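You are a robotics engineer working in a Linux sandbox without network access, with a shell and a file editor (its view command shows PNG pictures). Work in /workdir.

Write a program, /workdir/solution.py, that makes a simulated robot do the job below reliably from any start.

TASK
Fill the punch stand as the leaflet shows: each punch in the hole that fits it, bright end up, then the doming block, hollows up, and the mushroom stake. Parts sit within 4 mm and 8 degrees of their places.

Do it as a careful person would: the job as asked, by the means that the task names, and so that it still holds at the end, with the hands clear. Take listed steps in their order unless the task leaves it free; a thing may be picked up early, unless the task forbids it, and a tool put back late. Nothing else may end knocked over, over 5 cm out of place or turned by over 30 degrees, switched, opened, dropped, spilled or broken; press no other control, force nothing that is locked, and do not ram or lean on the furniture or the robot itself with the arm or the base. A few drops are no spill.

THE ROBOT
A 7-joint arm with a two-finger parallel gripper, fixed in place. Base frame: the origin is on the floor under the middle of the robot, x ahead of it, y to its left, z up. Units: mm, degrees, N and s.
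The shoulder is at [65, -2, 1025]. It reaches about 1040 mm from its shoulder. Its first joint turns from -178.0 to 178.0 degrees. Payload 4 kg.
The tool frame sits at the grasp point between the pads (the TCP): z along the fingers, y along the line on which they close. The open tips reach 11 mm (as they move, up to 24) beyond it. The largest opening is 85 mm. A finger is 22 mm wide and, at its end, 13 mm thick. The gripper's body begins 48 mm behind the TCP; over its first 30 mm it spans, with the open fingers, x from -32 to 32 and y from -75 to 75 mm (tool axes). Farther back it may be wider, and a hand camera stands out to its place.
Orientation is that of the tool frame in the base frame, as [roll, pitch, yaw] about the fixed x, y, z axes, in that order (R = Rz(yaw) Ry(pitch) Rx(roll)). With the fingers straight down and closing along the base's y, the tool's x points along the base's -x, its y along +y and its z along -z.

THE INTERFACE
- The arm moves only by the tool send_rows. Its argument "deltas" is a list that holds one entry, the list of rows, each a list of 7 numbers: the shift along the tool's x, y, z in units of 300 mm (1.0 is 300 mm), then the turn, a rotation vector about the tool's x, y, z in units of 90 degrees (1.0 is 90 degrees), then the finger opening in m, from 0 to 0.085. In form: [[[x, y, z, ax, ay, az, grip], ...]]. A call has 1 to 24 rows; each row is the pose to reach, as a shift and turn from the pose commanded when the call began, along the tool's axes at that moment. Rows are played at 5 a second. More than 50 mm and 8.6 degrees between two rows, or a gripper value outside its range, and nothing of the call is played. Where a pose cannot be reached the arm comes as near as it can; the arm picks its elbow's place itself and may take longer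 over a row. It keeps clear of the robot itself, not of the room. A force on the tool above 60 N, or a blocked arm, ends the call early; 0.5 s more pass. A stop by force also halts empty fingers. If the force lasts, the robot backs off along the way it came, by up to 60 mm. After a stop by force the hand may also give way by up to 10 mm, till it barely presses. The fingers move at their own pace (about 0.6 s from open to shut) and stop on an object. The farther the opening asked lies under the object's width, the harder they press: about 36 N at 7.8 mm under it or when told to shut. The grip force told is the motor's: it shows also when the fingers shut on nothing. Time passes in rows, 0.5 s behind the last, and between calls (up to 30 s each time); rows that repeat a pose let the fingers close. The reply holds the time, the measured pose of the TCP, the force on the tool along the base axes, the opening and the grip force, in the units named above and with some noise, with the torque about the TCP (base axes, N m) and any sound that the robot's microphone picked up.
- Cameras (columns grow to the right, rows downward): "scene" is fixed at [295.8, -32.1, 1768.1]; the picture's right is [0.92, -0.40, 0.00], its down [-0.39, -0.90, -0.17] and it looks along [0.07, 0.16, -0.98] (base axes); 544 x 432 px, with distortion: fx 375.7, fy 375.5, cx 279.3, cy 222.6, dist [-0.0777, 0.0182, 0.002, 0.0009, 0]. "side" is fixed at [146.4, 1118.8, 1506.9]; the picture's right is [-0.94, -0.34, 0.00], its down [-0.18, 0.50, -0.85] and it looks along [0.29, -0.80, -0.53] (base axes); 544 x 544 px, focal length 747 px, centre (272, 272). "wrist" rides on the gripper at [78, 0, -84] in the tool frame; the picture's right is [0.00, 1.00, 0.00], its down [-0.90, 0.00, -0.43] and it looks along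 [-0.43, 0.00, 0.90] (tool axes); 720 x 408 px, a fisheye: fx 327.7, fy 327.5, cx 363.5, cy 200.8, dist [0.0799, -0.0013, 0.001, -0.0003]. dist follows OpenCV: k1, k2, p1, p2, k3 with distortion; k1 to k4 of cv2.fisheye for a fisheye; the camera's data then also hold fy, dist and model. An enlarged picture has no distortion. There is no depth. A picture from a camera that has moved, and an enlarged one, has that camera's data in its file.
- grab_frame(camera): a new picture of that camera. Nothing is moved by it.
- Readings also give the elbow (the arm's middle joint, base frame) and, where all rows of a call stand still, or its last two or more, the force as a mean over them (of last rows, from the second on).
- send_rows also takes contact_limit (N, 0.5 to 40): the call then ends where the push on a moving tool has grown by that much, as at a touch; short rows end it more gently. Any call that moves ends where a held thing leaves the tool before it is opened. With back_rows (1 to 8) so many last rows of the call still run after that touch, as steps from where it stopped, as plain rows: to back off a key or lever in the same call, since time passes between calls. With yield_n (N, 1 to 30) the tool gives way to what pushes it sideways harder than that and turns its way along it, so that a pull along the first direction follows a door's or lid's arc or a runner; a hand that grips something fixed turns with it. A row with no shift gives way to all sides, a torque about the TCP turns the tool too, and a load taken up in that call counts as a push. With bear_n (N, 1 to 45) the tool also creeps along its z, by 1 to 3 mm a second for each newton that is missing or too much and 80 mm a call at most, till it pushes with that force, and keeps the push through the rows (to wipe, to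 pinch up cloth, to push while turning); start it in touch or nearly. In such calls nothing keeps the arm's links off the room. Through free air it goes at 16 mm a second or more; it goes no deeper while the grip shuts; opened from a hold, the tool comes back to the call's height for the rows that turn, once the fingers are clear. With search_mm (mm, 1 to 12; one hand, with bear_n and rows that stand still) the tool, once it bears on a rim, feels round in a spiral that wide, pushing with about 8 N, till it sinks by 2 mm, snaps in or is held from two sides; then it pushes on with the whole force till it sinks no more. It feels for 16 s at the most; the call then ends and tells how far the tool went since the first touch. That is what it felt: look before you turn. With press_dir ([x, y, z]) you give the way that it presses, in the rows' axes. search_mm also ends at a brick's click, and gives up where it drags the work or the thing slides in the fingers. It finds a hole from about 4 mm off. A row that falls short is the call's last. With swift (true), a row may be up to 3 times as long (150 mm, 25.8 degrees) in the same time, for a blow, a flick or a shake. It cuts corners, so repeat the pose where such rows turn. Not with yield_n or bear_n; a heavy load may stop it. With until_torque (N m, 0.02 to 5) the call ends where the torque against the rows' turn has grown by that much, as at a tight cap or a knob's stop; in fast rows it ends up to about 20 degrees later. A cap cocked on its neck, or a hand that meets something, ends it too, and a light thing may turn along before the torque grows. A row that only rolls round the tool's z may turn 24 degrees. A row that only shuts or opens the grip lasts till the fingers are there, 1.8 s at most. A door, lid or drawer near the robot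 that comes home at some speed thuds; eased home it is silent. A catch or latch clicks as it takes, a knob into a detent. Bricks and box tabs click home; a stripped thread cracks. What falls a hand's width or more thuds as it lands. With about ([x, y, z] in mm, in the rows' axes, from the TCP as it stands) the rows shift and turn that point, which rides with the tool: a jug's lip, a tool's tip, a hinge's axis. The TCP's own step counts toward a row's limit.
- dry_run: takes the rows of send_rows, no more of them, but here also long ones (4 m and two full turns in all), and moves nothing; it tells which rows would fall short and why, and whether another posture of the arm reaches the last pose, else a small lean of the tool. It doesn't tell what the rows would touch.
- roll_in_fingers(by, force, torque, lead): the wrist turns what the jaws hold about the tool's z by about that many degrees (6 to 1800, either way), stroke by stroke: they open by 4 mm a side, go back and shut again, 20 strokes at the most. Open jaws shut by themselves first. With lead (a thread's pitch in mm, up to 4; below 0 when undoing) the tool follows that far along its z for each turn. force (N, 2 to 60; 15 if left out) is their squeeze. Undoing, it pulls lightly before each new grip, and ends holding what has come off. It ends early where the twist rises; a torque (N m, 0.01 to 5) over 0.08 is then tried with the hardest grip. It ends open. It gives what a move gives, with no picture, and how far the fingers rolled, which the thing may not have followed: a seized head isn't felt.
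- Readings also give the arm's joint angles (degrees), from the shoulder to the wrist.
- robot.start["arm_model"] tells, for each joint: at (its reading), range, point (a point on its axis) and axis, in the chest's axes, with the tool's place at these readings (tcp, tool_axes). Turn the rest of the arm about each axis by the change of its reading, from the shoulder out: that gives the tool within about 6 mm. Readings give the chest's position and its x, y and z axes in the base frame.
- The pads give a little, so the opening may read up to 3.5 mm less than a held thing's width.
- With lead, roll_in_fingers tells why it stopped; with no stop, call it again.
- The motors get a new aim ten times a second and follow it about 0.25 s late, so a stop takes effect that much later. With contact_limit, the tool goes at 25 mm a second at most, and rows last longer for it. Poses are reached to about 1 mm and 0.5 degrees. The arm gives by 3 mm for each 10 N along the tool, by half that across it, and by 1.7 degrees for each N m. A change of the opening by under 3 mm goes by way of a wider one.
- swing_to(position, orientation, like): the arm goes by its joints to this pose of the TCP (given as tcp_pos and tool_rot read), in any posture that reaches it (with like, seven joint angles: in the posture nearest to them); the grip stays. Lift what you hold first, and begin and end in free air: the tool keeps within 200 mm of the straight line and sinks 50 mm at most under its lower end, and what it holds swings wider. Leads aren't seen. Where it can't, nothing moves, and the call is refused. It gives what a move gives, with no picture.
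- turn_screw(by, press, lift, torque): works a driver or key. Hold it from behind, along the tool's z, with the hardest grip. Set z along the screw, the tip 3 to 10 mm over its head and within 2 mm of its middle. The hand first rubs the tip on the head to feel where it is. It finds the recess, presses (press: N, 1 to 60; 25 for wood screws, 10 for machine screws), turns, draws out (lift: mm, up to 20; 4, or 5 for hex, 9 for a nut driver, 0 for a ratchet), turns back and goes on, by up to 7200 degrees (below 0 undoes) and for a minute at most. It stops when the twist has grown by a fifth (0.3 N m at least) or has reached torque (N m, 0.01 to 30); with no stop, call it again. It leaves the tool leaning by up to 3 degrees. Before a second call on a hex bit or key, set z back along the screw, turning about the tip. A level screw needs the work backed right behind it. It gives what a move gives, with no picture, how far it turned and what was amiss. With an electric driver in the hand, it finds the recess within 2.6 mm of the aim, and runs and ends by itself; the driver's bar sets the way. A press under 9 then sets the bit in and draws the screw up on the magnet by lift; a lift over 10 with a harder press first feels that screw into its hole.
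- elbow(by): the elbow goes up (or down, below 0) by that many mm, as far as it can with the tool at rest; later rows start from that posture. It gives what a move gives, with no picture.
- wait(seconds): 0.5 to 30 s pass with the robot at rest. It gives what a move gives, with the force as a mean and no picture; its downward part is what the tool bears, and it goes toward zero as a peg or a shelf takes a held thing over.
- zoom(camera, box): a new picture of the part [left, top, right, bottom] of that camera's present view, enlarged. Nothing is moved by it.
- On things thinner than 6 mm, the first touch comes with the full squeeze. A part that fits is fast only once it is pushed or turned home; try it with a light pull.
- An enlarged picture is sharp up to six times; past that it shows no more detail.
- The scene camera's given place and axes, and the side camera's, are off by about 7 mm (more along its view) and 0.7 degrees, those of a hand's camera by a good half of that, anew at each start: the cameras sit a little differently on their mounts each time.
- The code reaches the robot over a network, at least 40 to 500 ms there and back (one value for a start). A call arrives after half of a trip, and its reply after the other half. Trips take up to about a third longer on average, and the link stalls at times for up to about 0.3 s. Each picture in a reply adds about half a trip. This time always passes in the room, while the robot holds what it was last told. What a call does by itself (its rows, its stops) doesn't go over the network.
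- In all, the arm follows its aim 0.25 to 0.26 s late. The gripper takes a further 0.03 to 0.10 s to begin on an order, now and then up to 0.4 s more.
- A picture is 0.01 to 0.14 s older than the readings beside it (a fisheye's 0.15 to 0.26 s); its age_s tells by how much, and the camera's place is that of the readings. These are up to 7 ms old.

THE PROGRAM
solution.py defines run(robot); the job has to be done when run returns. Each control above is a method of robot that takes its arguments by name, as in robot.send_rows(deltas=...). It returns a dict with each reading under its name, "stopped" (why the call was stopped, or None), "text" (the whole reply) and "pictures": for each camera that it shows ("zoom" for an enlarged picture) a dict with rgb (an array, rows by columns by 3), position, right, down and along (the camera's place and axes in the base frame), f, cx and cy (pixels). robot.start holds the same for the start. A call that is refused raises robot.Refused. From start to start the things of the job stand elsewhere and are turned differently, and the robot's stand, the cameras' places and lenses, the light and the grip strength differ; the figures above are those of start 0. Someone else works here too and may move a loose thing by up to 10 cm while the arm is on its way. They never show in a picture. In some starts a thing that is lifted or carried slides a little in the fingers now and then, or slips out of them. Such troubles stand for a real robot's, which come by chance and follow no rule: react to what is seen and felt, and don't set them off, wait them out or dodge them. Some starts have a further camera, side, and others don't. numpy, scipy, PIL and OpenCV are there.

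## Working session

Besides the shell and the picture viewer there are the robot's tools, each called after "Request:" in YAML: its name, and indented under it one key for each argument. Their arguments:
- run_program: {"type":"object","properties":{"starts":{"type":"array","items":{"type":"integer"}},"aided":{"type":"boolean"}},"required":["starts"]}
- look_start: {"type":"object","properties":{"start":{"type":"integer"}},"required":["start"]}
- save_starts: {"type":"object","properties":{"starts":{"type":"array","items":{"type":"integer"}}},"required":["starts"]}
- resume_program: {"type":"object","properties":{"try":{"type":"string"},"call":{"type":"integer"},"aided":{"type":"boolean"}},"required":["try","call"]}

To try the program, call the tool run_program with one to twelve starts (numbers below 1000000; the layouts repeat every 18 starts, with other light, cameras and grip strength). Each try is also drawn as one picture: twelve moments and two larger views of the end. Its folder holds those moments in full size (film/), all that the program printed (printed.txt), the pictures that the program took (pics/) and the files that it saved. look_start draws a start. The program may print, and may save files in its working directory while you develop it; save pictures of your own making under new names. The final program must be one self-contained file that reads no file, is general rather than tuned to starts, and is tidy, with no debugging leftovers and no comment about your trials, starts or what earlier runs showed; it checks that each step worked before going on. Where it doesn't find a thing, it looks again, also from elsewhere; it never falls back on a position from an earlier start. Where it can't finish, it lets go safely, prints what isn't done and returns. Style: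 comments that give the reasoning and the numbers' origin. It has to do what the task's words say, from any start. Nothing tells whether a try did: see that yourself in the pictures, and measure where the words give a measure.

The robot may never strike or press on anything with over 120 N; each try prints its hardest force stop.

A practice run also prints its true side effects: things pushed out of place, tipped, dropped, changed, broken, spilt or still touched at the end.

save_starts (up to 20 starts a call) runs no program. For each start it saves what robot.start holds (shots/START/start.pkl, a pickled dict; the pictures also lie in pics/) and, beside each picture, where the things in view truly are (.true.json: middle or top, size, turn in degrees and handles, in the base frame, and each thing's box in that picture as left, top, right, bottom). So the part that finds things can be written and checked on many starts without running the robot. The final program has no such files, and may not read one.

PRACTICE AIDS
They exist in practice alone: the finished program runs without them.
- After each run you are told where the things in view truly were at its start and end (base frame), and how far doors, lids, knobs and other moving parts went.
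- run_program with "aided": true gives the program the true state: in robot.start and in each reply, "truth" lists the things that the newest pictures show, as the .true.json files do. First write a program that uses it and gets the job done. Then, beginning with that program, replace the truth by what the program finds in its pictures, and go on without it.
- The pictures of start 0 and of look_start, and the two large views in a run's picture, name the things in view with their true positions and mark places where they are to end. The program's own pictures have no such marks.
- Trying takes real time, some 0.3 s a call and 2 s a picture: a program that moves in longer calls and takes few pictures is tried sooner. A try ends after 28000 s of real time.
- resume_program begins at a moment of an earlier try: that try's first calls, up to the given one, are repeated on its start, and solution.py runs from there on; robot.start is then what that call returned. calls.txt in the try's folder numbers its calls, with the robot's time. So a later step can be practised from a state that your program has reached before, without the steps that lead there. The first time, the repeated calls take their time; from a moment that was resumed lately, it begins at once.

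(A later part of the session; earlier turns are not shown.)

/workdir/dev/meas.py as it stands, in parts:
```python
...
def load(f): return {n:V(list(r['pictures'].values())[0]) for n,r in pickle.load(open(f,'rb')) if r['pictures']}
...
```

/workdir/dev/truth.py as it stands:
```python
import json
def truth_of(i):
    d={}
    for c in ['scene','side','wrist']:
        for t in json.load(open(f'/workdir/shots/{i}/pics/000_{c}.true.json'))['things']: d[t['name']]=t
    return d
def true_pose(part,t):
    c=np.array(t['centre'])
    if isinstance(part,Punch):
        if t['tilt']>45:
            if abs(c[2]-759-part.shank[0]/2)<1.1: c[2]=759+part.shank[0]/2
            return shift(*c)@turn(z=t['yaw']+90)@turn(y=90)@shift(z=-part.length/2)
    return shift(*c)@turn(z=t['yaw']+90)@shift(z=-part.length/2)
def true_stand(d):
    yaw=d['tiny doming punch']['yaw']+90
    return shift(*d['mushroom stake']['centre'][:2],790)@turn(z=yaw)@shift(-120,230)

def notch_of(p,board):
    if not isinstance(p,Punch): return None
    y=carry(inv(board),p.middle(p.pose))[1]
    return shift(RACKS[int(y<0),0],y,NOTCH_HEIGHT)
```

```bash
cd /workdir && cut -c1-230 runs/008_start22/printed.txt | head -230
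```

```text
  68.0 bench [376.9 302.3 789.4] mount [ 2.1 -3.2  1.4] [-0.3  0.3  0.1] q [0.91, 0.45, 0.24, 0.26, 0.91, 0.92, 0.85, 0.92, 0.81, 0.63] board [ 24.9   0.2 -45. ] [0.  0.  0.2]
  87.6 recognise #7 [346.8  47.3 764.4] 72 fits 18 s
          small doming [(110, 0.81, 106), (42, 0.55, 59)] at [338.7 -26.3 764.9] board [ -64.3 -328.6   20.5] axis [-1.  0.  0.] sure True err [-0.3 -0.3 -0.1] tilt 90 yaw 90.0
          big doming p [(120, 0.77, 120), (12, 0.44, 68)] at [339.   69.1 768.4] board [ -63.6 -233.2   24. ] axis [-1.  0. -0.] sure True err [-0.   0.1 -0.6] tilt 90 yaw 90.0
          wide liner [(151, 0.9, 133), (57, 0.6, 78)] at [351.9 119.2 765.2] board [ -50.5 -183.2   20.8] axis [ 1. -0.  0.] sure True err [-0.1  0.2  0.2] tilt 90 yaw -90.0
          slim planish [(142, 0.92, 125), (99, 0.76, 89)] at [349.5  23.1 762.1] board [ -53.3 -279.3   17.7] axis [ 1. -0.  0.] sure True err [0.5 0.1 0.1] tilt 90 yaw -90.0
 120.7 recognise #9 [346.6 557.3 764.5] 36 fits 9 s
          tiny doming  [(104, 0.8, 104), (45, 0.57, 72)] at [352.9 484.3 763.5] board [-48.2 181.9  19.1] axis [ 1. -0. -0.] sure True err [-0.1  0.3 -0.5] tilt 90 yaw -90.0
          medium domin [(117, 0.8, 116), (36, 0.53, 71)] at [357.  628.  766.3] board [-43.6 325.7  21.9] axis [ 1. -0.  0.] sure True err [ 0.   0.  -0.7] tilt 90 yaw -90.0
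          narrow liner [(135, 0.9, 112), (82, 0.7, 68)] at [344.2 581.5 763. ] board [-56.5 279.2  18.6] axis [-1.  0.  0.] sure True err [0.2 0.5 0. ] tilt 90 yaw 90.0
          broad planis [(150, 0.89, 133), (97, 0.71, 94)] at [351.7 533.3 763.2] board [-49.2 230.9  18.7] axis [ 1. -0. -0.] sure True err [-0.3  0.3  0.2] tilt 90 yaw -90.0
 147.6 recognise #11 [554.3 587.2 769.4] 74 fits 19 s
          doming block [(240, 0.87, 202), (141, 0.93, 120)] at [554.8 588.4 757.4] board [154.  285.3  13. ] axis [-0.  0.  1.] sure True err [-0.2  0.4 -0.6] tilt 0 yaw 72.0
 190.1 recognise #13 [497.6  72.9 769.4] 14 fits 6 s
          mushroom sta [(95, 0.78, 97), (94, 0.79, 95)] at [496.6  72.5 790.7] board [  94.1 -230.4   46.3] axis [ 0. -0.  1.] sure True err [-0.4  0.5 -0.3] tilt 0 yaw -90.0
 190.1 PLAN tiny doming punch seat (0, 72, False, False) tip [ 9.6 34.5] cost 0.6 short 6.0 [ 56.  56.  14.  59. -25.  80. -39.] [  83.   69.   11.   70.   50.   88. -140.] 1 s
 206.5   confirm #15 ok 0.83 52 [-0.4 -0.1  0.1] [ 0.  -0.4  0. ] err [-0.1  0.3 -0.5] tilt 90 yaw -90.0
 216.2   lifted w 9.5 of 10 [-0.   0.  -0.4] [ 0.  -0.2  0. ]
 227.4   grasp #16 1 q0 0.93 best 0.93 [0.1 0.  0.7] [-0.  -0.2 -0.1] w 9.5 err [ 0.2 -0.6 -0.3] t -> err [-0.4 -0.2 -0.2] tilt 1 yaw -119.0
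 227.4   stand ok 0.81 102 [-0.4 -0.1 -0. ]
 231.9   lowered True short 6.0 left [ 0.3 -0.2  5.9] F [0.5, 0.8, -0.7]
 237.7   confirm #17 ok 0.94 46 [ 0.3 -0.1  0.1] [ 0.   0.1 -0. ] err [-0.1  0.7 -0.1] tilt 0 yaw -119.0
 237.7 PLAN small doming punch REST (0, 90, False, 26) tip [16. 37.] cost 0.3 short 0.0 [-40.  27. -45. 131.  35.  34. 148.] [-29.  30. -31. 134.  39.  25. -34.] 2 s
 264.4   confirm #18 ok 0.86 68 [-0.6 -0.2  0.1] [-0.1  0.8  0.1] err [-0.3 -0.3 -0.1] tilt 90 yaw 90.0
 272.3   lifted w 12.5 of 13 [ 0.2  0.  -0. ] [ 0.   0.1 -0. ]
 286.6   grasp #19 1 q0 0.90 best 0.90 [0.1 0.3 0.2] [0.  0.4 0. ] w 12.5 err [-0.2  0.3 -0.2] t -> err [-0.3  0.5 -0.1] tilt 91 yaw -89.0
 290.3   lowered True short 0.0 left [-0.2  0.3 -0.2] F [-0.4, -0.6, 6.5]
 311.1 recognise #20 [352.  -26.3 769.4] 1 fits 0 s
          small doming [(113, 0.81, 108)] at [351.7 -26.  764.9] board [ -51.3 -328.4   20.5] axis [ 1. -0. -0.] sure True err [-0.3  0.  -0.1] tilt 90 yaw -90.0
 311.1 PLAN small doming punch seat (0, 55, False, False) tip [ 6.7 35. ] cost 0.7 short 4.0 [ 1. 46.  7. 93. -2. 77.  7.] [ 10.  51.  -2.  94. -54.  70. 144.] 1 s
 320.4   confirm #22 ok 0.89 53 [-0.1 -0.2  0. ] [-0.  -0.4 -0.1] err [-0.3  0.  -0.1] tilt 90 yaw -90.0
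 328.0   lifted w 13.1 of 13 [ 0.2  0.  -0.6] [0. 0. 0.]
 340.9   grasp #23 1 q0 0.93 best 0.93 [0.9 0.2 0.3] [ 0.  -0.2  0.2] w 13.1 err [-0.4  0.8  0.2] t -> err [-0.2  0.1 -0.3] tilt 0 yaw 18.0
 340.9   stand ok 0.89 160 [ 0.  -0.4  0. ]
 347.4   lowered True short 2.0 left [-0.2 -0.   2.5] F [-0.2, -0.2, -1.2]
 353.0   confirm #24 ok 0.93 41 [ 0.4  0.2 -0.4] [-0.   0.7  0. ] err [-0.   0.4 -0.6] tilt 0 yaw 18.0
 353.0 PLAN medium doming punch REST (0, 90, False, 26) tip [16. 37.] cost 0.3 short 0.0 [ 63.  66. -10.  35.  10.  79. -69.] [ 63.  67.  -9.  38.   9.  75. 112.] 2 s
 374.5   confirm #25 ok 0.8 64 [-0.2 -0.5 -0. ] [-0.2  0.9  0. ] err [ 0.   0.  -0.7] tilt 90 yaw -90.0
 384.1   lifted w 15.6 of 16 [-0.   0.  -0.1] [-0.   0.3 -0. ]
 399.6   grasp #26 1 q0 0.82 best 0.82 [-0.2  0.3  0.6] [ 0.1  0.7 -0. ] w 15.6 err [ 0.4  0.1 -1. ] t -> err [ 0.2 -0.2 -0.5] tilt 91 yaw 90.0
 403.3   lowered True short 0.0 left [0.1 0.5 0.3] F [-0.5, -1.3, 1.7]
 418.1 recognise #27 [339.4 628.  769.4] 7 fits 2 s
          medium domin [(114, 0.8, 111), (112, 0.8, 109)] at [339.3 628.6 767. ] board [-61.3 326.3  22.5] axis [-1. -0. -0.] sure True err [ 0.3 -0.4 -0. ] tilt 90 yaw 91.0
 418.1 PLAN medium doming punch seat (0, 60, False, False) tip [10.5 35.5] cost 0.3 short 4.0 [83. 58.  4. 61. 31. 60. 84.] [  9.  61.  -1.  75. -41.  92. 148.] 2 s
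 426.1   confirm #29 ok 0.94 68 [ 0.2 -0.  -0. ] [ 0.2 -0.1 -0.3] err [ 0.3 -0.4 -0. ] tilt 90 yaw 91.0
 435.8   lifted w 15.8 of 16 [-0.5  0.  -0.8] [ 0. -0. -0.]
 445.6   grasp #30 1 q0 0.93 best 0.93 [ 0.6  0.4 -0.6] [0.  0.3 0.2] w 15.8 err [ 0.2  0.2 -0.7] t -> err [-0.2  0.  -1.5] tilt 0 yaw 62.0
 445.6   stand ok 0.89 223 [-0.1 -0.2  0. ]
 451.4   lowered True short 2.0 left [-0.4  0.2  2.1] F [-0.1, -0.3, -1.9]
 457.2   confirm #31 ok 0.94 50 [ 0.8  0.1 -0.6] [-0.1  1.   0.1] err [ 0.  -0.7 -0.6] tilt 0 yaw 62.0
 457.2 PLAN big doming punch REST (0, 90, False, 30) tip [16. 41.] cost 0.0 short 0.0 [-17.  25. -39. 130.  29.  33. 136.] [-12.  31. -34. 132.  39.  27. -53.] 2 s
 467.5   confirm #32 ok 0.83 75 [-0.7 -0.   0.2] [0.  0.1 0.1] err [-0.   0.1 -0.6] tilt 90 yaw 90.0
 475.1   lifted w 19.2 of 20 [ 0.2  0.  -0.1] [ 0.  -0.1  0. ]
 492.7   grasp #33 84 q0 0.79 best 0.88 [ 0.1  0.2 -0.4] [-0.   0.5  0. ] w 19.2 err [-0.4 -0.1 -0.4] t -> err [-0.7  0.2 -0.8] tilt 90 yaw -90.0
 497.5   stop send_rows stopped in row 10: the force on the tool changed by as much as was asked; the commanded pose now lies on the r [349.2, 69.3, 777.3] F [-0.4, -0.2, -1.8] 
 497.5   lowered True short 0.0 left [0.1 0.3 0.3] F [-0.4, -0.2, -1.8]
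 515.1 recognise #34 [356.7  69.2 769.4] 1 fits 0 s
          big doming p [(135, 0.82, 127)] at [357.2  69.6 768.6] board [ -45.4 -232.7   24.2] axis [ 1.  0. -0.] sure True err [ 0.2  0.6 -0.4] tilt 90 yaw -90.0
 515.1 PLAN big doming punch seat (0, 72, False, False) tip [12.6 36.5] cost 0.3 short 4.0 [ -6.  35. -22. 110.   9.  56. -21.] [-26.  58. -14. 128.  96. -59.   4.] 1 s
 523.6   confirm #36 ok 0.8 66 [-0.2 -0.4  0.4] [-0.  -0.5  0. ] err [ 0.2  0.6 -0.4] tilt 90 yaw -90.0
 534.1   lifted w 19.7 of 20 [0.5 0.  0.2] [0. 0. 0.]
 546.4   grasp #37 1 q0 0.90 best 0.90 [ 0.4 -0.1 -0.2] [-0.  -0.1 -0. ] w 19.7 err [-0.3 -0.1  0.1] t -> err [-0.1 -0.  -0.3] tilt 0 yaw -22.0
 546.4   stand ok 0.89 193 [-0.2  0.4  0. ]
 550.0   lowered True short 2.0 left [0.5 0.  1.7] F [1.3, 0.0, -2.2]
 555.6   confirm #38 ok 0.86 57 [0.6 0.1 0.4] [-0.  -0.1 -0. ] err [ 0.1 -1.  -0.6] tilt 0 yaw -22.0
 555.6 PLAN narrow liner seat (0, 68, False, False) tip [ 5.9 38.2] cost 0.2 short 2.0 [  67.   51.  -17.   75. -138.  -55. -102.] [ 81.  54. -10. 116. -89. -76.  11.] 1 s
 578.3   confirm #39 ok 0.95 66 [-0.5  0.4  0.4] [-0.  -0.   0.6] err [0.2 0.5 0. ] tilt 90 yaw 90.0
 587.0   lifted w 9.2 of 9 [-0.5  0.  -0.6] [ 0.  -0.2  0. ]
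 597.9   grasp #40 84 q0 0.76 best 0.87 [ 3.3 -0.2 -1.5] [-0.  6. -0.] w 9.2 err [ 0.7 -0.1  1.2] t -> err [-0.2 -0.3 -4.2] tilt 0 yaw -89.0
 597.9   stand ok 0.82 60 [-0.1 -0.5  0. ]
 604.0   stop send_rows stopped in row 15: the force on the tool changed by as much as was asked; the commanded pose now lies on the r [357.4, 392.8, 816.5] F [-0.1, 0.3, -0.5] 
 604.0   lowered True short 0.0 left [-2.  -0.   2.1] F [-0.1, 0.3, -0.5]
 609.8   confirm #41 ok 0.92 48 [ 0.4 -0.   0.3] [ 0.  -0.1  0. ] err [-0.2 -0.4 -0.1] tilt 0 yaw -89.0
 609.8 PLAN wide liner seat (0, 68, False, False) tip [ 5.9 38.2] cost 0.1 short 2.0 [ 23.  36.  10. 104. -12.  62.  -5.] [ 87.  53.  -1. 126. -88. -69.   2.] 1 s
 626.2   confirm #42 ok 0.95 76 [ 1.  -0.  -0.9] [ 0.   0.3 -0. ] err [-0.1  0.2  0.2] tilt 90 yaw -90.0
 633.8   lifted w 12.8 of 13 [ 0.1  0.  -0.5] [ 0.  -0.2 -0. ]
 647.4   grasp #43 1 q0 0.90 best 0.90 [ 1.4 -0.2 -0.3] [-0.  -0.1  0.3] w 12.8 err [0.1 0.4 0.4] tilt -> err [-0.1  0.3 -0.9] tilt 0 yaw -90.0
 647.4   stand ok 0.86 83 [-0.  -0.2  0. ]
 652.4   lowered True short 0.0 left [ 0.9  0.2 -0.7] F [-0.2, -0.3, 2.8]
 658.6   confirm #44 ok 0.91 53 [0.3 0.5 0.2] [ 0.1 -0.  -0.2] err [-0.2 -0.9 -0.6] tilt 0 yaw -90.0
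 658.6 PLAN slim planisher seat (0, 72, False, False) tip [ 6.6 38.5] cost 0.3 short 2.0 [ 17.  32.  18. 112. -10.  55.   7.] [ 80.  58. -11. 135. -84. -83. -12.] 1 s
 673.3   confirm #45 ok 0.93 72 [ 1.4  0.2 -1.3] [-0.1  0.1  0.3] err [0.5 0.1 0.1] tilt 90 yaw -90.0
 683.8   lifted w 15.9 of 16 [ 0.9  0.  -0.4] [-0.  -0.3  0. ]
 688.7   ! Refusal swing_to swing_to was refused (it found no way there; nothing moved) since 688.7 [359.2, 130.4, 880.6] [ 30.   8.  15. 141. -38.  16.  -1.] [ 53.  13.   2. 141. -89. -22.  -4.] [376.4694513028867, 205.7972662857
 691.2   ! Refusal swing_to swing_to was refused (it found no way there; nothing moved) since 691.2 [367.3, 173.7, 926.0] [ 32.   2.  12. 141. -47.  14.  -5.] [ 57.   9.  -1. 141. -93. -28.  -6.] [368.744342047052, 224.62336529083
 694.1   ! Refusal swing_to swing_to was refused (it found no way there; nothing moved) since 694.1 [378.3, 208.5, 1022.1] [ 36. -12.  10. 141. -58.  10.  -6.] [ 61.  -3.  -4. 141. -95. -36.  -8.] [366.35526875863684, 236.73849610
 702.2   ! Refusal swing_to swing_to was refused (it found no way there; nothing moved) since 702.2 [365.0, 268.1, 1142.1] [ 79.   5. -10. 141. -85. -78. -10.] [  87.   31.   -4.  136.  -88. -104.  -12.] [360.21593477173974, 287.7
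slim planisher: there is no free way for the arm
 727.6 recognise #46 [381.5 272.2 769.4] 13 fits 2 s
          slim planish [(21, 0.52, 11), (12, 0.45, 17)] NOT FOUND
 758.2 recognise #48 [312.1 212.2 769.4] 13 fits 2 s
          slim planish [(-28, 0.23, 17), (-34, 0.12, 3)] NOT FOUND
 791.2 recognise #50 [502.1 212.9 769.4] 12 fits 2 s
          slim planish [(80, 0.7, 87), (70, 0.65, 83)] at [618.3 230.1 739.7] board [216.3 -73.2  -4.7] axis [ 0.1  1.  -0. ] sure True err [232.3 -97.9 -58.3] tilt 90 yaw -47.0
Could not seat slim planisher: the arm cannot take it anywhere from where it is
 791.2 PLAN broad planisher REST (0, 90, False, 30) tip [13. 41.] cost 0.0 short 0.0 [ 60.  53.  -4.  63.   4.  66. -64.] [ 58.  54.  -7.  68.   7.  58. 114.] 2 s
 804.2   confirm #52 ok 0.97 97 [ 1.7 -0.  -0.6] [-0.1 -0.2  0.7] err [-0.3  0.3  0.2] tilt 90 yaw -90.0
 814.9   lifted w 22.0 of 22 [-0.3  0.   0.5] [-0.  -0.3  0. ]
 829.4   grasp #53 1 q0 0.84 best 0.84 [0.8 0.1 0.1] [-0.1 -0.5 -0. ] w 22.0 err [ 0.2 -0.2 -0.4] t -> err [ 0.9 -0.2 -0.2] tilt 90 yaw 90.0
 833.2   lowered True short 0.0 left [-0.   0.3  0.4] F [0.5, -1.5, 3.7]
 845.9 recognise #54 [340.7 533.2 769.4] 1 fits 0 s
          broad planis [(149, 0.87, 122)] at [340.2 533.7 762.7] board [-60.7 231.4  18.3] axis [-1. -0. -0.] sure True err [ 0.2 -0.3 -0.3] tilt 90 yaw 90.0
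 845.9 PLAN broad planisher seat (0, 24, True, False) tip [-2.  26.5] cost 2.5 short 6.0 [  92.   66.   -8.   85.   78.   78. -151.] [ 35.  23. -21. 132.  70.  29.  63.] 2 s
 867.9   confirm #56 ok 0.82 69 [-0.4  0.1 -0.4] [ 0.1 -1.4 -0.1] err [ 0.2 -0.3 -0.3] tilt 90 yaw 90.0
 876.5   lifted w 21.9 of 22 [0.4 0.  0.5] [0.  0.2 0. ]
 896.7   grasp #57 84 q0 0.53 best 0.61 [0. 0. 0.] [0. 0. 0.] w 21.9 err [ 1.2 -0.5 -0.9] t -> err [ 1.2 -0.5 -0.9] tilt 1 yaw -90.0
 896.7   stand ok 0.85 112 [ 0.1 -0.2  0. ]
 902.9   lowered True short 8.0 left [1.2 0.6 8.5] F [2.5, 0.3, -0.8]
 908.5   confirm #58 ok 0.82 51 [ 0.9  0.3 -0. ] [ 0.1  0.3 -0. ] err [-1.1  0.  -0.6] tilt 0 yaw -90.0
 929.1 recognise #59 [376.9 302.3 814.4] 32 fits 4 s
          tiny doming  [(63, 0.87, 43), (62, 0.87, 40)] at [424.3 387.6 806. ] board [22.8 85.  61.5] axis [ 0. -0.  1.] sure True err [ 0.3  0.6 -0. ] tilt 0 yaw -119.0
          small doming [(59, 0.85, 31), (58, 0.85, 32)] at [423.8 334.7 807.5] board [22.1 32.1 63.1] axis [-0. -0.  1.] sure True err [-0.2  0.7 -0.5] tilt 0 yaw 19.0
          medium domin [(59, 0.81, 36), (57, 0.81, 34)] at [423.6 277.5 809.3] board [ 21.7 -25.1  64.9] axis [0. 0. 1.] sure True err [-0.4 -0.5 -0.7] tilt 0 yaw 62.0
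          big doming p [(67, 0.78, 53), (67, 0.79, 53)] at [424.5 217.3 812.4] board [ 22.4 -85.3  68. ] axis [0. 0. 1.] sure True err [ 0.5 -0.7 -0.6] tilt 0 yaw -22.0
          narrow liner [(59, 0.82, 40), (59, 0.82, 40)] at [377.3 393.  806. ] board [-24.1  90.5  61.6] axis [ 0. -0.  1.] sure True err [ 0.3 -0.   0. ] tilt 0 yaw -89.0
          wide liner [(59, 0.84, 32), (59, 0.84, 32)] at [377.8 342.7 808.2] board [-23.8  40.2  63.8] axis [-0. -0.  1.] sure True err [-0.2  0.7 -0.8] tilt 0 yaw -90.0
          broad planis [(42, 0.69, 49), (42, 0.69, 49)] NOT FOUND
Could not seat slim planisher: the arm cannot take it anywhere from where it is
 945.3 recognise #61 [376.9 227.  769.4] 14 fits 3 s
          broad planis [(52, 0.75, 51), (52, 0.75, 51)] at [377.8 227.5 807.9] board [-24.2 -75.   63.5] axis [0. 0. 1.] sure True err [-0.2  0.5 -1.1] tilt 0 yaw -90.0
 955.9 recognise #63 [376.9 302.3 814.4] 32 fits 6 s
          tiny doming  [(63, 0.9, 43), (63, 0.9, 43)] at [424.2 387.3 806.1] board [22.7 84.7 61.7] axis [0. 0. 1.] sure True err [0.2 0.3 0.1] tilt 0 yaw -119.0
          small doming [(47, 0.76, 31), (44, 0.74, 29)] at [423.  332.3 808.1] board [21.3 29.7 63.7] axis [0.  0.1 1. ] sure True err [-1.  -1.7  0.1] tilt 0 yaw 19.0
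          medium domin [(46, 0.77, 34), (45, 0.77, 31)] at [423.6 277.9 809. ] board [ 21.8 -24.8  64.6] axis [0. 0. 1.] sure True err [-0.4 -0.1 -1. ] tilt 0 yaw 62.0
          big doming p [(58, 0.79, 56), (57, 0.79, 56)] at [424.5 217.6 812. ] board [ 22.5 -85.   67.6] axis [0. 0. 1.] sure True err [ 0.5 -0.4 -1. ] tilt 0 yaw -22.0
          narrow liner [(45, 0.81, 35), (45, 0.81, 35)] at [377.4 393.3 806.2] board [-24.   90.8  61.7] axis [-0. -0.  1.] sure True err [0.4 0.3 0.2] tilt 0 yaw -89.0
          wide liner [(55, 0.84, 32), (55, 0.84, 32)] at [377.7 342.7 808.6] board [-23.9  40.2  64.2] axis [-0. -0.  1.] sure True err [-0.3  0.7 -0.4] tilt 0 yaw -90.0
          broad planis [(70, 0.86, 65), (70, 0.86, 65)] at [378.  227.5 807.5] board [-24.  -74.9  63.1] axis [0. 0. 1.] sure True err [-0.   0.5 -1.5] tilt 0 yaw -90.0
Could not seat slim planisher: the arm cannot take it anywhere from where it is
 969.4 recognise #65 [376.9 302.3 814.4] 44 fits 8 s
          tiny doming  [(63, 0.9, 43), (62, 0.9, 42)] at [424.5 387.6 806. ] board [23.1 85.  61.6] axis [0. 0. 1.] sure True err [0.5 0.6 0. ] tilt 0 yaw -119.0
          small doming [(41, 0.74, 29), (39, 0.74, 30)] at [424.1 332.6 808.3] board [22.5 30.  63.8] axis [-0.   0.1  1. ] sure True err [ 0.1 -1.4  0.3] tilt 0 yaw 19.0
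          medium domin [(47, 0.8, 33), (46, 0.79, 33)] at [423.8 277.7 809.3] board [ 21.9 -24.9  64.9] axis [-0.  0.  1.] sure True err [-0.2 -0.3 -0.7] tilt 0 yaw 62.0
          big doming p [(41, 0.69, 48), (37, 0.66, 46)] NOT FOUND
          narrow liner [(63, 0.63, 85), (55, 0.6, 71)] at [377.5 392.7 806.7] board [-23.9  90.3  62.3] axis [-0. -0.  1.] sure True err [ 0.5 -0.3  0.7] tilt 0 yaw -89.0
          wide liner [(60, 0.88, 31), (60, 0.88, 31)] at [377.7 343.  808.7] board [-23.9  40.5  64.3] axis [ 0. -0.  1.] sure True err [-0.3  1.  -0.3] tilt 0 yaw -90.0
          broad planis [(69, 0.9, 60), (69, 0.9, 61)] at [377.9 227.6 807.3] board [-24.1 -74.8  62.9] axis [ 0. -0.  1.] sure True err [-0.1  0.6 -1.7] tilt 0 yaw -90.0
 982.7 recognise #67 [424.5 217.6 769.4] 2 fits 0 s
          big doming p [(84, 0.86, 69), (84, 0.87, 69)] at [424.5 217.6 812.8] board [ 22.4 -85.   68.4] axis [ 0. -0.  1.] sure True err [ 0.5 -0.4 -0.2] tilt 0 yaw -22.0
Could not seat slim planisher: the arm cannot take it anywhere from where it is
 982.7 PLAN doming block REST (270, 15, False) tip [1.6 7.2] cost 0.3 short 0.0 [46. 63. -3. 42. -4. 61. 27.] [  59.   71.   11.   32.   -1.   90. -144.] 1 s
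 993.0   confirm #69 ok 0.88 126 [-0.1 -0.1  1.1] [-0.2  0.3  0.2] err [-0.2  0.4 -0.6] tilt 0 yaw 72.0
1003.5   lifted w 49.9 of 50 [-0.9  0.  -0.3] [0.  0.3 0. ]
1019.5   grasp #70 84 q0 0.77 best 0.78 [ 0.7 -0.2  0.6] [-0.3  0.   0.2] w 49.9 err [ 0.  -0.8 -0.3] t -> err [-0.1  0.   0.1] tilt 0 yaw -90.0
1024.4   lowered True short 0.0 left [ 0.  -0.3  0.5] F [0.1, -1.3, 0.8]
1039.2 recognise #71 [451.  502.7 769.4] 1 fits 0 s
          doming block [(229, 0.85, 212)] at [451.4 502.6 757.8] board [ 50.4 199.9  13.4] axis [0. 0. 1.] sure True err [ 0.4 -0.4 -0.2] tilt 0 yaw -90.0
1039.2 PLAN doming block seat (0, 0, False) tip [0. 7.] cost 0.0 short 4.0 [ 48.  57. -10.  55.   9.  70. -56.] [ 45.  34. -11. 104.   9.  42. -61.] 0 s
1045.5   confirm #73 ok 0.91 127 [-1.   0.1 -1.7] [ 1.1 -1.  -0.6] err [ 0.4 -0.4 -0.2] tilt 0 yaw -90.0
1056.0   lifted w 49.9 of 50 [ 0.2 -0.   0. ] [-0.   0.2  0. ]
1062.9   grasp #74 1 q0 0.89 best 0.89 [ 0.4 -0.1 -0.6] [-0.3 -1.2  0.1] w 49.9 err [-0.2 -0.3 -0.6] t -> err [-0.3 -0.3 -1.2] tilt 1 yaw -90.0
1062.9   stand ok 0.74 64 [ 0.7 -0.2  0. ]
1066.3   lowered True short 4.0 left [0.2 0.3 4. ] F [2.9, -0.8, -5.0]
1071.9   confirm #75 NO 0.84 96 [-1.1 -0.3 -2.6] [-0.1 -0.2 -0.1] err [-1.   0.5 -0.8] tilt 0 yaw -90.0
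1089.3 recognise #76 [327.  354.5 769.4] 50 fits 11 s
          doming block [(174, 0.78, 166), (174, 0.78, 166)] at [327.6 354.3 792.6] board [-73.9  52.   48.1] axis [-0.  0.  1.] sure True err [-0.4  0.3 -0.4] tilt 0 yaw -90.0
1089.3 PLAN mushroom stake seat (270, 0, True) tip [ 0. 62.] cost 0.0 short 0.0 [ 15.  28.   9. 100.  -5.  52.  87.] [ 48.  20.   7. 116.  -3.  45.  51.] 1 s
1109.7   confirm #78 ok 0.83 51 [ 0.2 -0.7 -1.1] [ 0.4 -0.4 -0.1] err [-0.4  0.5 -0.3] tilt 0 yaw -90.0
1120.6   lifted w 41.3 of 42 [ 0.2  0.  -0.6] [ 0.  -0.4  0. ]
1127.8   grasp #79 1 q0 0.95 best 0.95 [ 2.   0.1 -1.3] [-0.5 -1.2 -0.3] w 41.3 err [ 0.3 -0.  -0.8] t -> err [-0.2 -1.1 -2.1] tilt 1 yaw -91.0
1127.8   stand ok 0.78 75 [-0.   0.2 -0. ]
1132.9   lowered True short 0.0 left [ 0.5 -0.2 -1.3] F [2.3, 0.5, -1.1]
1138.5   confirm #80 ok 0.89 53 [ 0.1 -0.6 -1.6] [ 1.7  0.  -0.1] err [ 0.1  0.  -0.4] tilt 0 yaw -90.0
1151.5 recognise #81 [376.9 302.3 814.4] 50 fits 7 s
          tiny doming  [(62, 0.89, 42), (62, 0.89, 41)] at [423.9 386.9 806.1] board [22.4 84.3 61.7] axis [0. 0. 1.] sure True err [-0.1 -0.1  0.1] tilt 0 yaw -119.0
          small doming [(63, 0.87, 34), (60, 0.85, 34)] at [423.3 334.4 807.6] board [21.7 31.8 63.2] axis [0. 0. 1.] sure True err [-0.7  0.4 -0.4] tilt 0 yaw 19.0
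          medium domin [(54, 0.77, 36), (54, 0.77, 36)] at [423.6 277.5 809.5] board [ 21.8 -25.1  65.1] axis [-0.  0.  1.] sure True err [ 0.6 -0.5 -0.5] tilt 0 yaw 62.0
          big doming p [(75, 0.82, 56), (74, 0.81, 55)] at [424.5 217.5 812.5] board [ 22.4 -85.1  68.1] axis [ 0. -0.  1.] sure True err [ 0.5 -0.5 -0.5] tilt 0 yaw -22.0
          narrow liner [(61, 0.83, 40), (61, 0.83, 40)] at [377.3 392.8 806.1] board [-24.2  90.3  61.7] axis [0. 0. 1.] sure True err [ 0.3 -0.2  0.1] tilt 0 yaw -89.0
          wide liner [(63, 0.87, 34), (63, 0.87, 34)] at [377.5 342.1 808.4] board [-24.1  39.6  64. ] axis [0. 0. 1.] sure True err [-0.5  0.1 -0.6] tilt 0 yaw -90.0
          broad planis [(71, 0.85, 66), (71, 0.85, 66)] at [378.  227.9 808.1] board [-24.  -74.6  63.7] axis [-0. -0.  1.] sure True err [ 0.   0.9 -0.9] tilt 0 yaw -90.0
          doming block [(181, 0.88, 159), (181, 0.88, 159)] at [327.4 354.5 792.1] board [-74.2  52.2  47.7] axis [-0. -0.  1.] sure True err [-0.6  0.5 -0.9] tilt 0 yaw -90.0
          mushroom sta [(60, 0.65, 72), (60, 0.65, 72)] NOT FOUND
Could not seat slim planisher: the arm cannot take it anywhere from where it is
1164.1 recognise #83 [327.1 247.  769.4] 15 fits 5 s
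          mushroom sta [(68, 0.71, 70), (68, 0.71, 70)] at [327.9 246.8 804.4] board [-74.1 -55.4  59.9] axis [ 0. -0.  1.] sure True err [ 0.9 -0.2 -1.6] tilt 0 yaw -90.0
1193.7 recognise #85 [376.9 302.3 814.4] 54 fits 7 s
          tiny doming  [(62, 0.89, 44), (62, 0.88, 45)] at [423.5 386.5 806.4] board [22.1 83.8 62. ] axis [0. 0. 1.] sure True err [-0.5 -0.5  0.4] tilt 0 yaw -119.0
          small doming [(60, 0.85, 34), (59, 0.84, 33)] at [422.8 334.  807.9] board [21.2 31.4 63.4] axis [0. 0. 1.] sure True err [-1.2 -0.  -0.1] tilt 0 yaw 19.0
          medium domin [(58, 0.78, 37), (57, 0.78, 37)] at [422.  276.9 809.7] board [ 20.1 -25.7  65.3] axis [0. 0. 1.] sure True err [-1.  -1.1 -0.3] tilt 0 yaw 62.0
          big doming p [(69, 0.8, 51), (69, 0.79, 51)] at [424.5 217.5 812.7] board [ 22.4 -85.1  68.2] axis [ 0. -0.  1.] sure True err [ 0.5 -0.5 -0.3] tilt 0 yaw -22.0
          narrow liner [(60, 0.82, 41), (59, 0.81, 41)] at [377.2 392.5 806.5] board [-24.3  90.1  62. ] axis [0. 0. 1.] sure True err [ 0.2 -0.5  0.5] tilt 0 yaw -89.0
          wide liner [(65, 0.87, 35), (65, 0.87, 35)] at [377.3 341.7 808.8] board [-24.4  39.3  64.3] axis [0. 0. 1.] sure True err [-0.7 -0.3 -0.2] tilt 0 yaw -90.0
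          broad planis [(62, 0.8, 58), (54, 0.8, 49)] at [377.9 227.9 806.2] board [-24.1 -74.6  61.7] axis [-0. -0.  1.] sure True err [-0.1  0.9 -2.8] tilt 0 yaw -90.0
          doming block [(177, 0.87, 159), (177, 0.87, 159)] at [327.4 354.3 792.4] board [-74.2  52.   48. ] axis [0. 0. 1.] sure True err [-0.6  0.3 -0.6] tilt 0 yaw -90.0
          mushroom sta [(57, 0.64, 68), (56, 0.64, 69)] NOT FOUND
Could not seat slim planisher: the arm cannot take it anywhere from where it is
1206.8 recognise #87 [327.9 246.8 769.4] 15 fits 6 s
          mushroom sta [(70, 0.74, 72), (70, 0.74, 72)] at [327.9 246.9 804.1] board [-74.1 -55.4  59.7] axis [ 0. -0.  1.] sure True err [ 0.9 -0.1 -1.9] tilt 0 yaw -90.0
1234.6 recognise #89 [376.9 302.3 814.4] 72 fits 11 s
          tiny doming  [(64, 0.89, 42), (64, 0.88, 43)] at [424.5 387.5 806.4] board [23.  84.9 62. ] axis [-0. -0.  1.] sure True err [0.5 0.5 0.4] tilt 0 yaw -119.0
          small doming [(63, 0.87, 36), (62, 0.86, 34)] at [421.7 334.1 807.9] board [20.1 31.5 63.5] axis [0.1 0.  1. ] sure True err [-2.3  0.1 -0.1] tilt 0 yaw 19.0
          medium domin [(61, 0.79, 38), (58, 0.79, 35)] at [421.4 277.9 810. ] board [ 19.6 -24.8  65.6] axis [ 0.1 -0.   1. ] sure True err [-1.6 -0.1  0. ] tilt 0 yaw 62.0
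          big doming p [(71, 0.81, 51), (71, 0.81, 51)] at [424.6 217.3 812.9] board [ 22.5 -85.3  68.5] axis [-0.  0.  1.] sure True err [ 0.6 -0.7 -0.1] tilt 0 yaw -22.0
          narrow liner [(56, 0.8, 41), (56, 0.8, 41)] at [377.3 392.7 806.2] board [-24.1  90.3  61.8] axis [0. 0. 1.] sure True err [ 0.3 -0.3  0.2] tilt 0 yaw -89.0
          wide liner [(37, 0.7, 32), (27, 0.64, 13)] at [377.6 343.6 807. ] board [-24.   41.1  62.6] axis [ 0. -0.  1.] sure True err [-0.4  1.6 -2. ] tilt 0 yaw -90.0
          broad planis [(63, 0.8, 62), (45, 0.7, 51)] at [378.2 227.5 808.4] board [-23.8 -75.   63.9] axis [-0. -0.  1.] sure True err [ 0.2  0.5 -0.6] tilt 0 yaw -90.0
          doming block [(163, 0.83, 155), (163, 0.83, 155)] at [327.5 354.6 792.2] board [-74.   52.3  47.7] axis [ 0. -0.  1.] sure True err [-0.5  0.6 -0.8] tilt 0 yaw -90.0
          mushroom sta [(63, 0.67, 78), (63, 0.67, 78)] NOT FOUND
Not in place: slim planisher, mushroom stake
1234.6 end, cpu 188
```

```bash
cd /workdir && cat dev/p0.py dev/show.py dev/k2.py; ls runs/008_start22 runs/008_start22/film; ls shots; ls v | head -50
```

```text
import pickle,time,sys,json,glob
for f in sorted(glob.glob('src/[a-h]_*.py')): exec(compile(open(f).read(),f,'exec'))
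exec(open('dev/truth.py').read())
sys.path.insert(0,'dev'); from mont import mont
np.set_printoptions(precision=2,suppress=True,linewidth=170)
class FA: pass
def view_of(e,mount,radius):
    p=dict(e['pic']); p['rgb']=cv2.imdecode(p['png'],1); v=View(p,mount)
    if 'tool' in e: v.hide(carry(e['tool'],np.vstack(s)) for s in finger_solids(e['width']))
    ray=v.camera[:3,:3]@np.r_[(360-v.centre)/v.focal,1]; v.target=v.camera[:3,3]+ray*(765-v.camera[2,3])/ray[2]; v.radius=radius
    return v
def draw(v,items,reach=0.55):
    im=np.ascontiguousarray(v.image[...,::-1].clip(0,255).astype(np.uint8))
    for shape,pose,*b in items:
        local,_,off,s=v.measure(shape,pose,reach,b[0] if b else -np.inf)
        for p,x in zip(v.project(carry(v.camera,local)),s):
            cv2.circle(im,(int(p[0]*16),int(p[1]*16)),24,(0,int(255*x),int(255*(1-x))),-1,cv2.LINE_AA,4)
    return im
import sys,pickle,cv2,numpy as np
sys.path.insert(0,'dev'); from mont import mont
L=pickle.load(open(sys.argv[1]+'/log.pkl','rb')); tags=sys.argv[5].split(',')
S=[(i,e) for i,e in enumerate(L) if e['tag'] in tags or str(i) in tags]
a=int(sys.argv[6]) if len(sys.argv)>6 else 0
S=S[a:a+(int(sys.argv[7]) if len(sys.argv)>7 else 24)]
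cv2.imwrite(sys.argv[2],mont([cv2.imdecode(e['pic']['png'],1)[...,::-1] for i,e in S],int(sys.argv[3]),int(sys.argv[4]),[f"{i} {e['tag']} {e.get('k','')}" for i,e in S]))
import pickle,time,sys
for f in 'a_geometry b_parts c_arm d_plan'.split(): exec(open(f'src/{f}.py').read())
exec(open('dev/truth.py').read())
np.set_printoptions(precision=0,suppress=True,linewidth=170)
for i in map(int,sys.argv[1:]):
    st=pickle.load(open(f'shots/{i}/start.pkl','rb')); K=Kinematics(st); d=truth_of(i)
    parts=parts_in_order(); P=Planner(K,parts); P.stand=true_stand(d); P.board=P.stand@shift(25,0,-45)
    for p in parts:
        p.pose=true_pose(p,d[p.name]); p.notch=notch_of(p,P.board)
    now=np.array(st['joint angles']); print('== start',i,P.stand[:2,3])
    for p in parts:
        for k in range(3):
            t=time.time()
            try: leg=P.plan(p,now); seated=leg.seated
            except Setback as e: print('  ',p.name,'FAIL'); p.pose=p.seats(P.stand)[0]; break
            T=leg.goal@leg.grasp.pose
            print('  ',p.name[:6],'seat' if seated else 'REST',leg.grasp.family,(inv(turn(z=leg.grasp.family[0]))@leg.grasp.pose@shift(z=fingertip(leg.grasp.width)))[[0,2],3],round(leg.grasp.cost,1),'sh',leg.short,'az',round(heading(P.stand[:3,:3].T@T[:3,2])),leg.before,leg.over,round(time.time()-t,1))
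            p.pose=leg.goal; now=leg.over
            if seated: break
runs/008_start22:
calls.txt
film
film.png
log.pkl
pics
printed.txt
solution.py

runs/008_start22/film:
00_0s.png
01_41s.png
02_81s.png
03_136s.png
04_222s.png
05_308s.png
06_425s.png
07_584s.png
08_799s.png
09_937s.png
10_1103s.png
11_1235s.png
0
1
10
1011
11
12
13
14
15
16
17
18
2
21
3
32
39
4
5
5004
6
7
8
9
a.png
b.png
b0.png
b8.png
scene0.png
scene1.png
scene2.png
side0.png
side1.png
side2.png
```

```bash
cd /workdir && grep -h "Refus\|refused" runs/*/printed.txt | cut -c1-330 | head -30; python3 - <<'E'
import pickle,numpy as np
st=pickle.load(open('shots/22/start.pkl','rb')) if __import__('os').path.exists('shots/22') else pickle.load(open('shots/4/start.pkl','rb'))
m=st['arm_model']
for k in ('range','point','axis'): print(k,np.round(m[k],1).tolist())
E
grep -n "swing_to" runs/008_start22/calls.txt | sed -n 1,3p | cut -c1-300; cat dev/truth.py; cat dev/mont.py
```

```text
refused La0 it found no way there; nothing moved
refused La3 it found no way there; nothing moved
refused B0 it found no way there; nothing moved
SETBACK swing_to was refused (it found no way there; nothing moved)
SETBACK swing_to was refused (it found no way there; nothing moved)
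 688.7   ! Refusal swing_to swing_to was refused (it found no way there; nothing moved) since 688.7 [359.2, 130.4, 880.6] [ 30.   8.  15. 141. -38.  16.  -1.] [ 53.  13.   2. 141. -89. -22.  -4.] [376.4694513028867, 205.79726628576202, 894.014065501817]
 691.2   ! Refusal swing_to swing_to was refused (it found no way there; nothing moved) since 691.2 [367.3, 173.7, 926.0] [ 32.   2.  12. 141. -47.  14.  -5.] [ 57.   9.  -1. 141. -93. -28.  -6.] [368.744342047052, 224.62336529083748, 930.6352188202491]
 694.1   ! Refusal swing_to swing_to was refused (it found no way there; nothing moved) since 694.1 [378.3, 208.5, 1022.1] [ 36. -12.  10. 141. -58.  10.  -6.] [ 61.  -3.  -4. 141. -95. -36.  -8.] [366.35526875863684, 236.73849610701507, 1011.441400858843]
 702.2   ! Refusal swing_to swing_to was refused (it found no way there; nothing moved) since 702.2 [365.0, 268.1, 1142.1] [ 79.   5. -10. 141. -85. -78. -10.] [  87.   31.   -4.  136.  -88. -104.  -12.] [360.21593477173974, 287.71771617182594, 1141.9141182085625]
range [[-175.0, 175.0], [-126.0, 126.0], [-175.0, 175.0], [2.0, 145.0], [-175.0, 175.0], [-117.0, 117.0], [-175.0, 175.0]]
point [[60.0, 0.0, -128.4], [62.4, -4.8, 0.0], [131.3, 22.1, 197.0], [193.3, 59.5, 394.7], [335.7, 199.1, 333.5], [410.1, 267.7, 302.1], [410.0, 267.8, 134.7]]
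axis [[0.0, 0.0, 1.0], [-0.4, 0.9, 0.0], [-0.3, -0.2, -0.9], [-0.7, 0.8, 0.1], [-0.7, -0.6, 0.3], [-0.7, 0.7, 0.0], [-0.0, -0.0, 1.0]]
2:2 7.0 s swing_to
5:5 13.2 s swing_to
6:6 16.8 s swing_to
import json
def truth_of(i):
    d={}
    for c in ['scene','side','wrist']:
        for t in json.load(open(f'/workdir/shots/{i}/pics/000_{c}.true.json'))['things']: d[t['name']]=t
    return d
def true_pose(part,t):
    c=np.array(t['centre'])
    if isinstance(part,Punch):
        if t['tilt']>45:
            if abs(c[2]-759-part.shank[0]/2)<1.1: c[2]=759+part.shank[0]/2
            return shift(*c)@turn(z=t['yaw']+90)@turn(y=90)@shift(z=-part.length/2)
    return shift(*c)@turn(z=t['yaw']+90)@shift(z=-part.length/2)
def true_stand(d):
    yaw=d['tiny doming punch']['yaw']+90
    return shift(*d['mushroom stake']['centre'][:2],790)@turn(z=yaw)@shift(-120,230)

def notch_of(p,board):
    if not isinstance(p,Punch): return None
    y=carry(inv(board),p.middle(p.pose))[1]
    return shift(RACKS[int(y<0),0],y,NOTCH_HEIGHT)
import cv2,numpy as np,pickle,sys
def mont(ims,cols,size=None,names=None):
    h=max(i.shape[0] for i in ims); w=max(i.shape[1] for i in ims)
    out=[]
    for k,i in enumerate(ims):
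        c=np.zeros((h,w,3),np.uint8); c[:i.shape[0],:i.shape[1]]=i
        if size: c=cv2.resize(c,(size,size*h//w),interpolation=cv2.INTER_AREA)
        if names: cv2.putText(c,str(names[k]),(4,16),0,0.55,(0,255,255),1)
        out.append(c)
    while len(out)%cols: out.append(np.zeros_like(out[0]))
    return np.vstack([np.hstack(out[i:i+cols]) for i in range(0,len(out),cols)])
if __name__=='__main__':
    L=dict(pickle.load(open(sys.argv[1],'rb')))
    names=[n for n in sys.argv[5:] if n in L]
    cv2.imwrite(sys.argv[2],mont([list(L[n]['pictures'].values())[0]['rgb'][...,::-1] for n in names],int(sys.argv[3]),int(sys.argv[4]),names))
```

```bash
cd /workdir && python3 dev/show.py runs/008_start18 v/a.png 2 700 7,8,9,10
```

```text
(no output)
```

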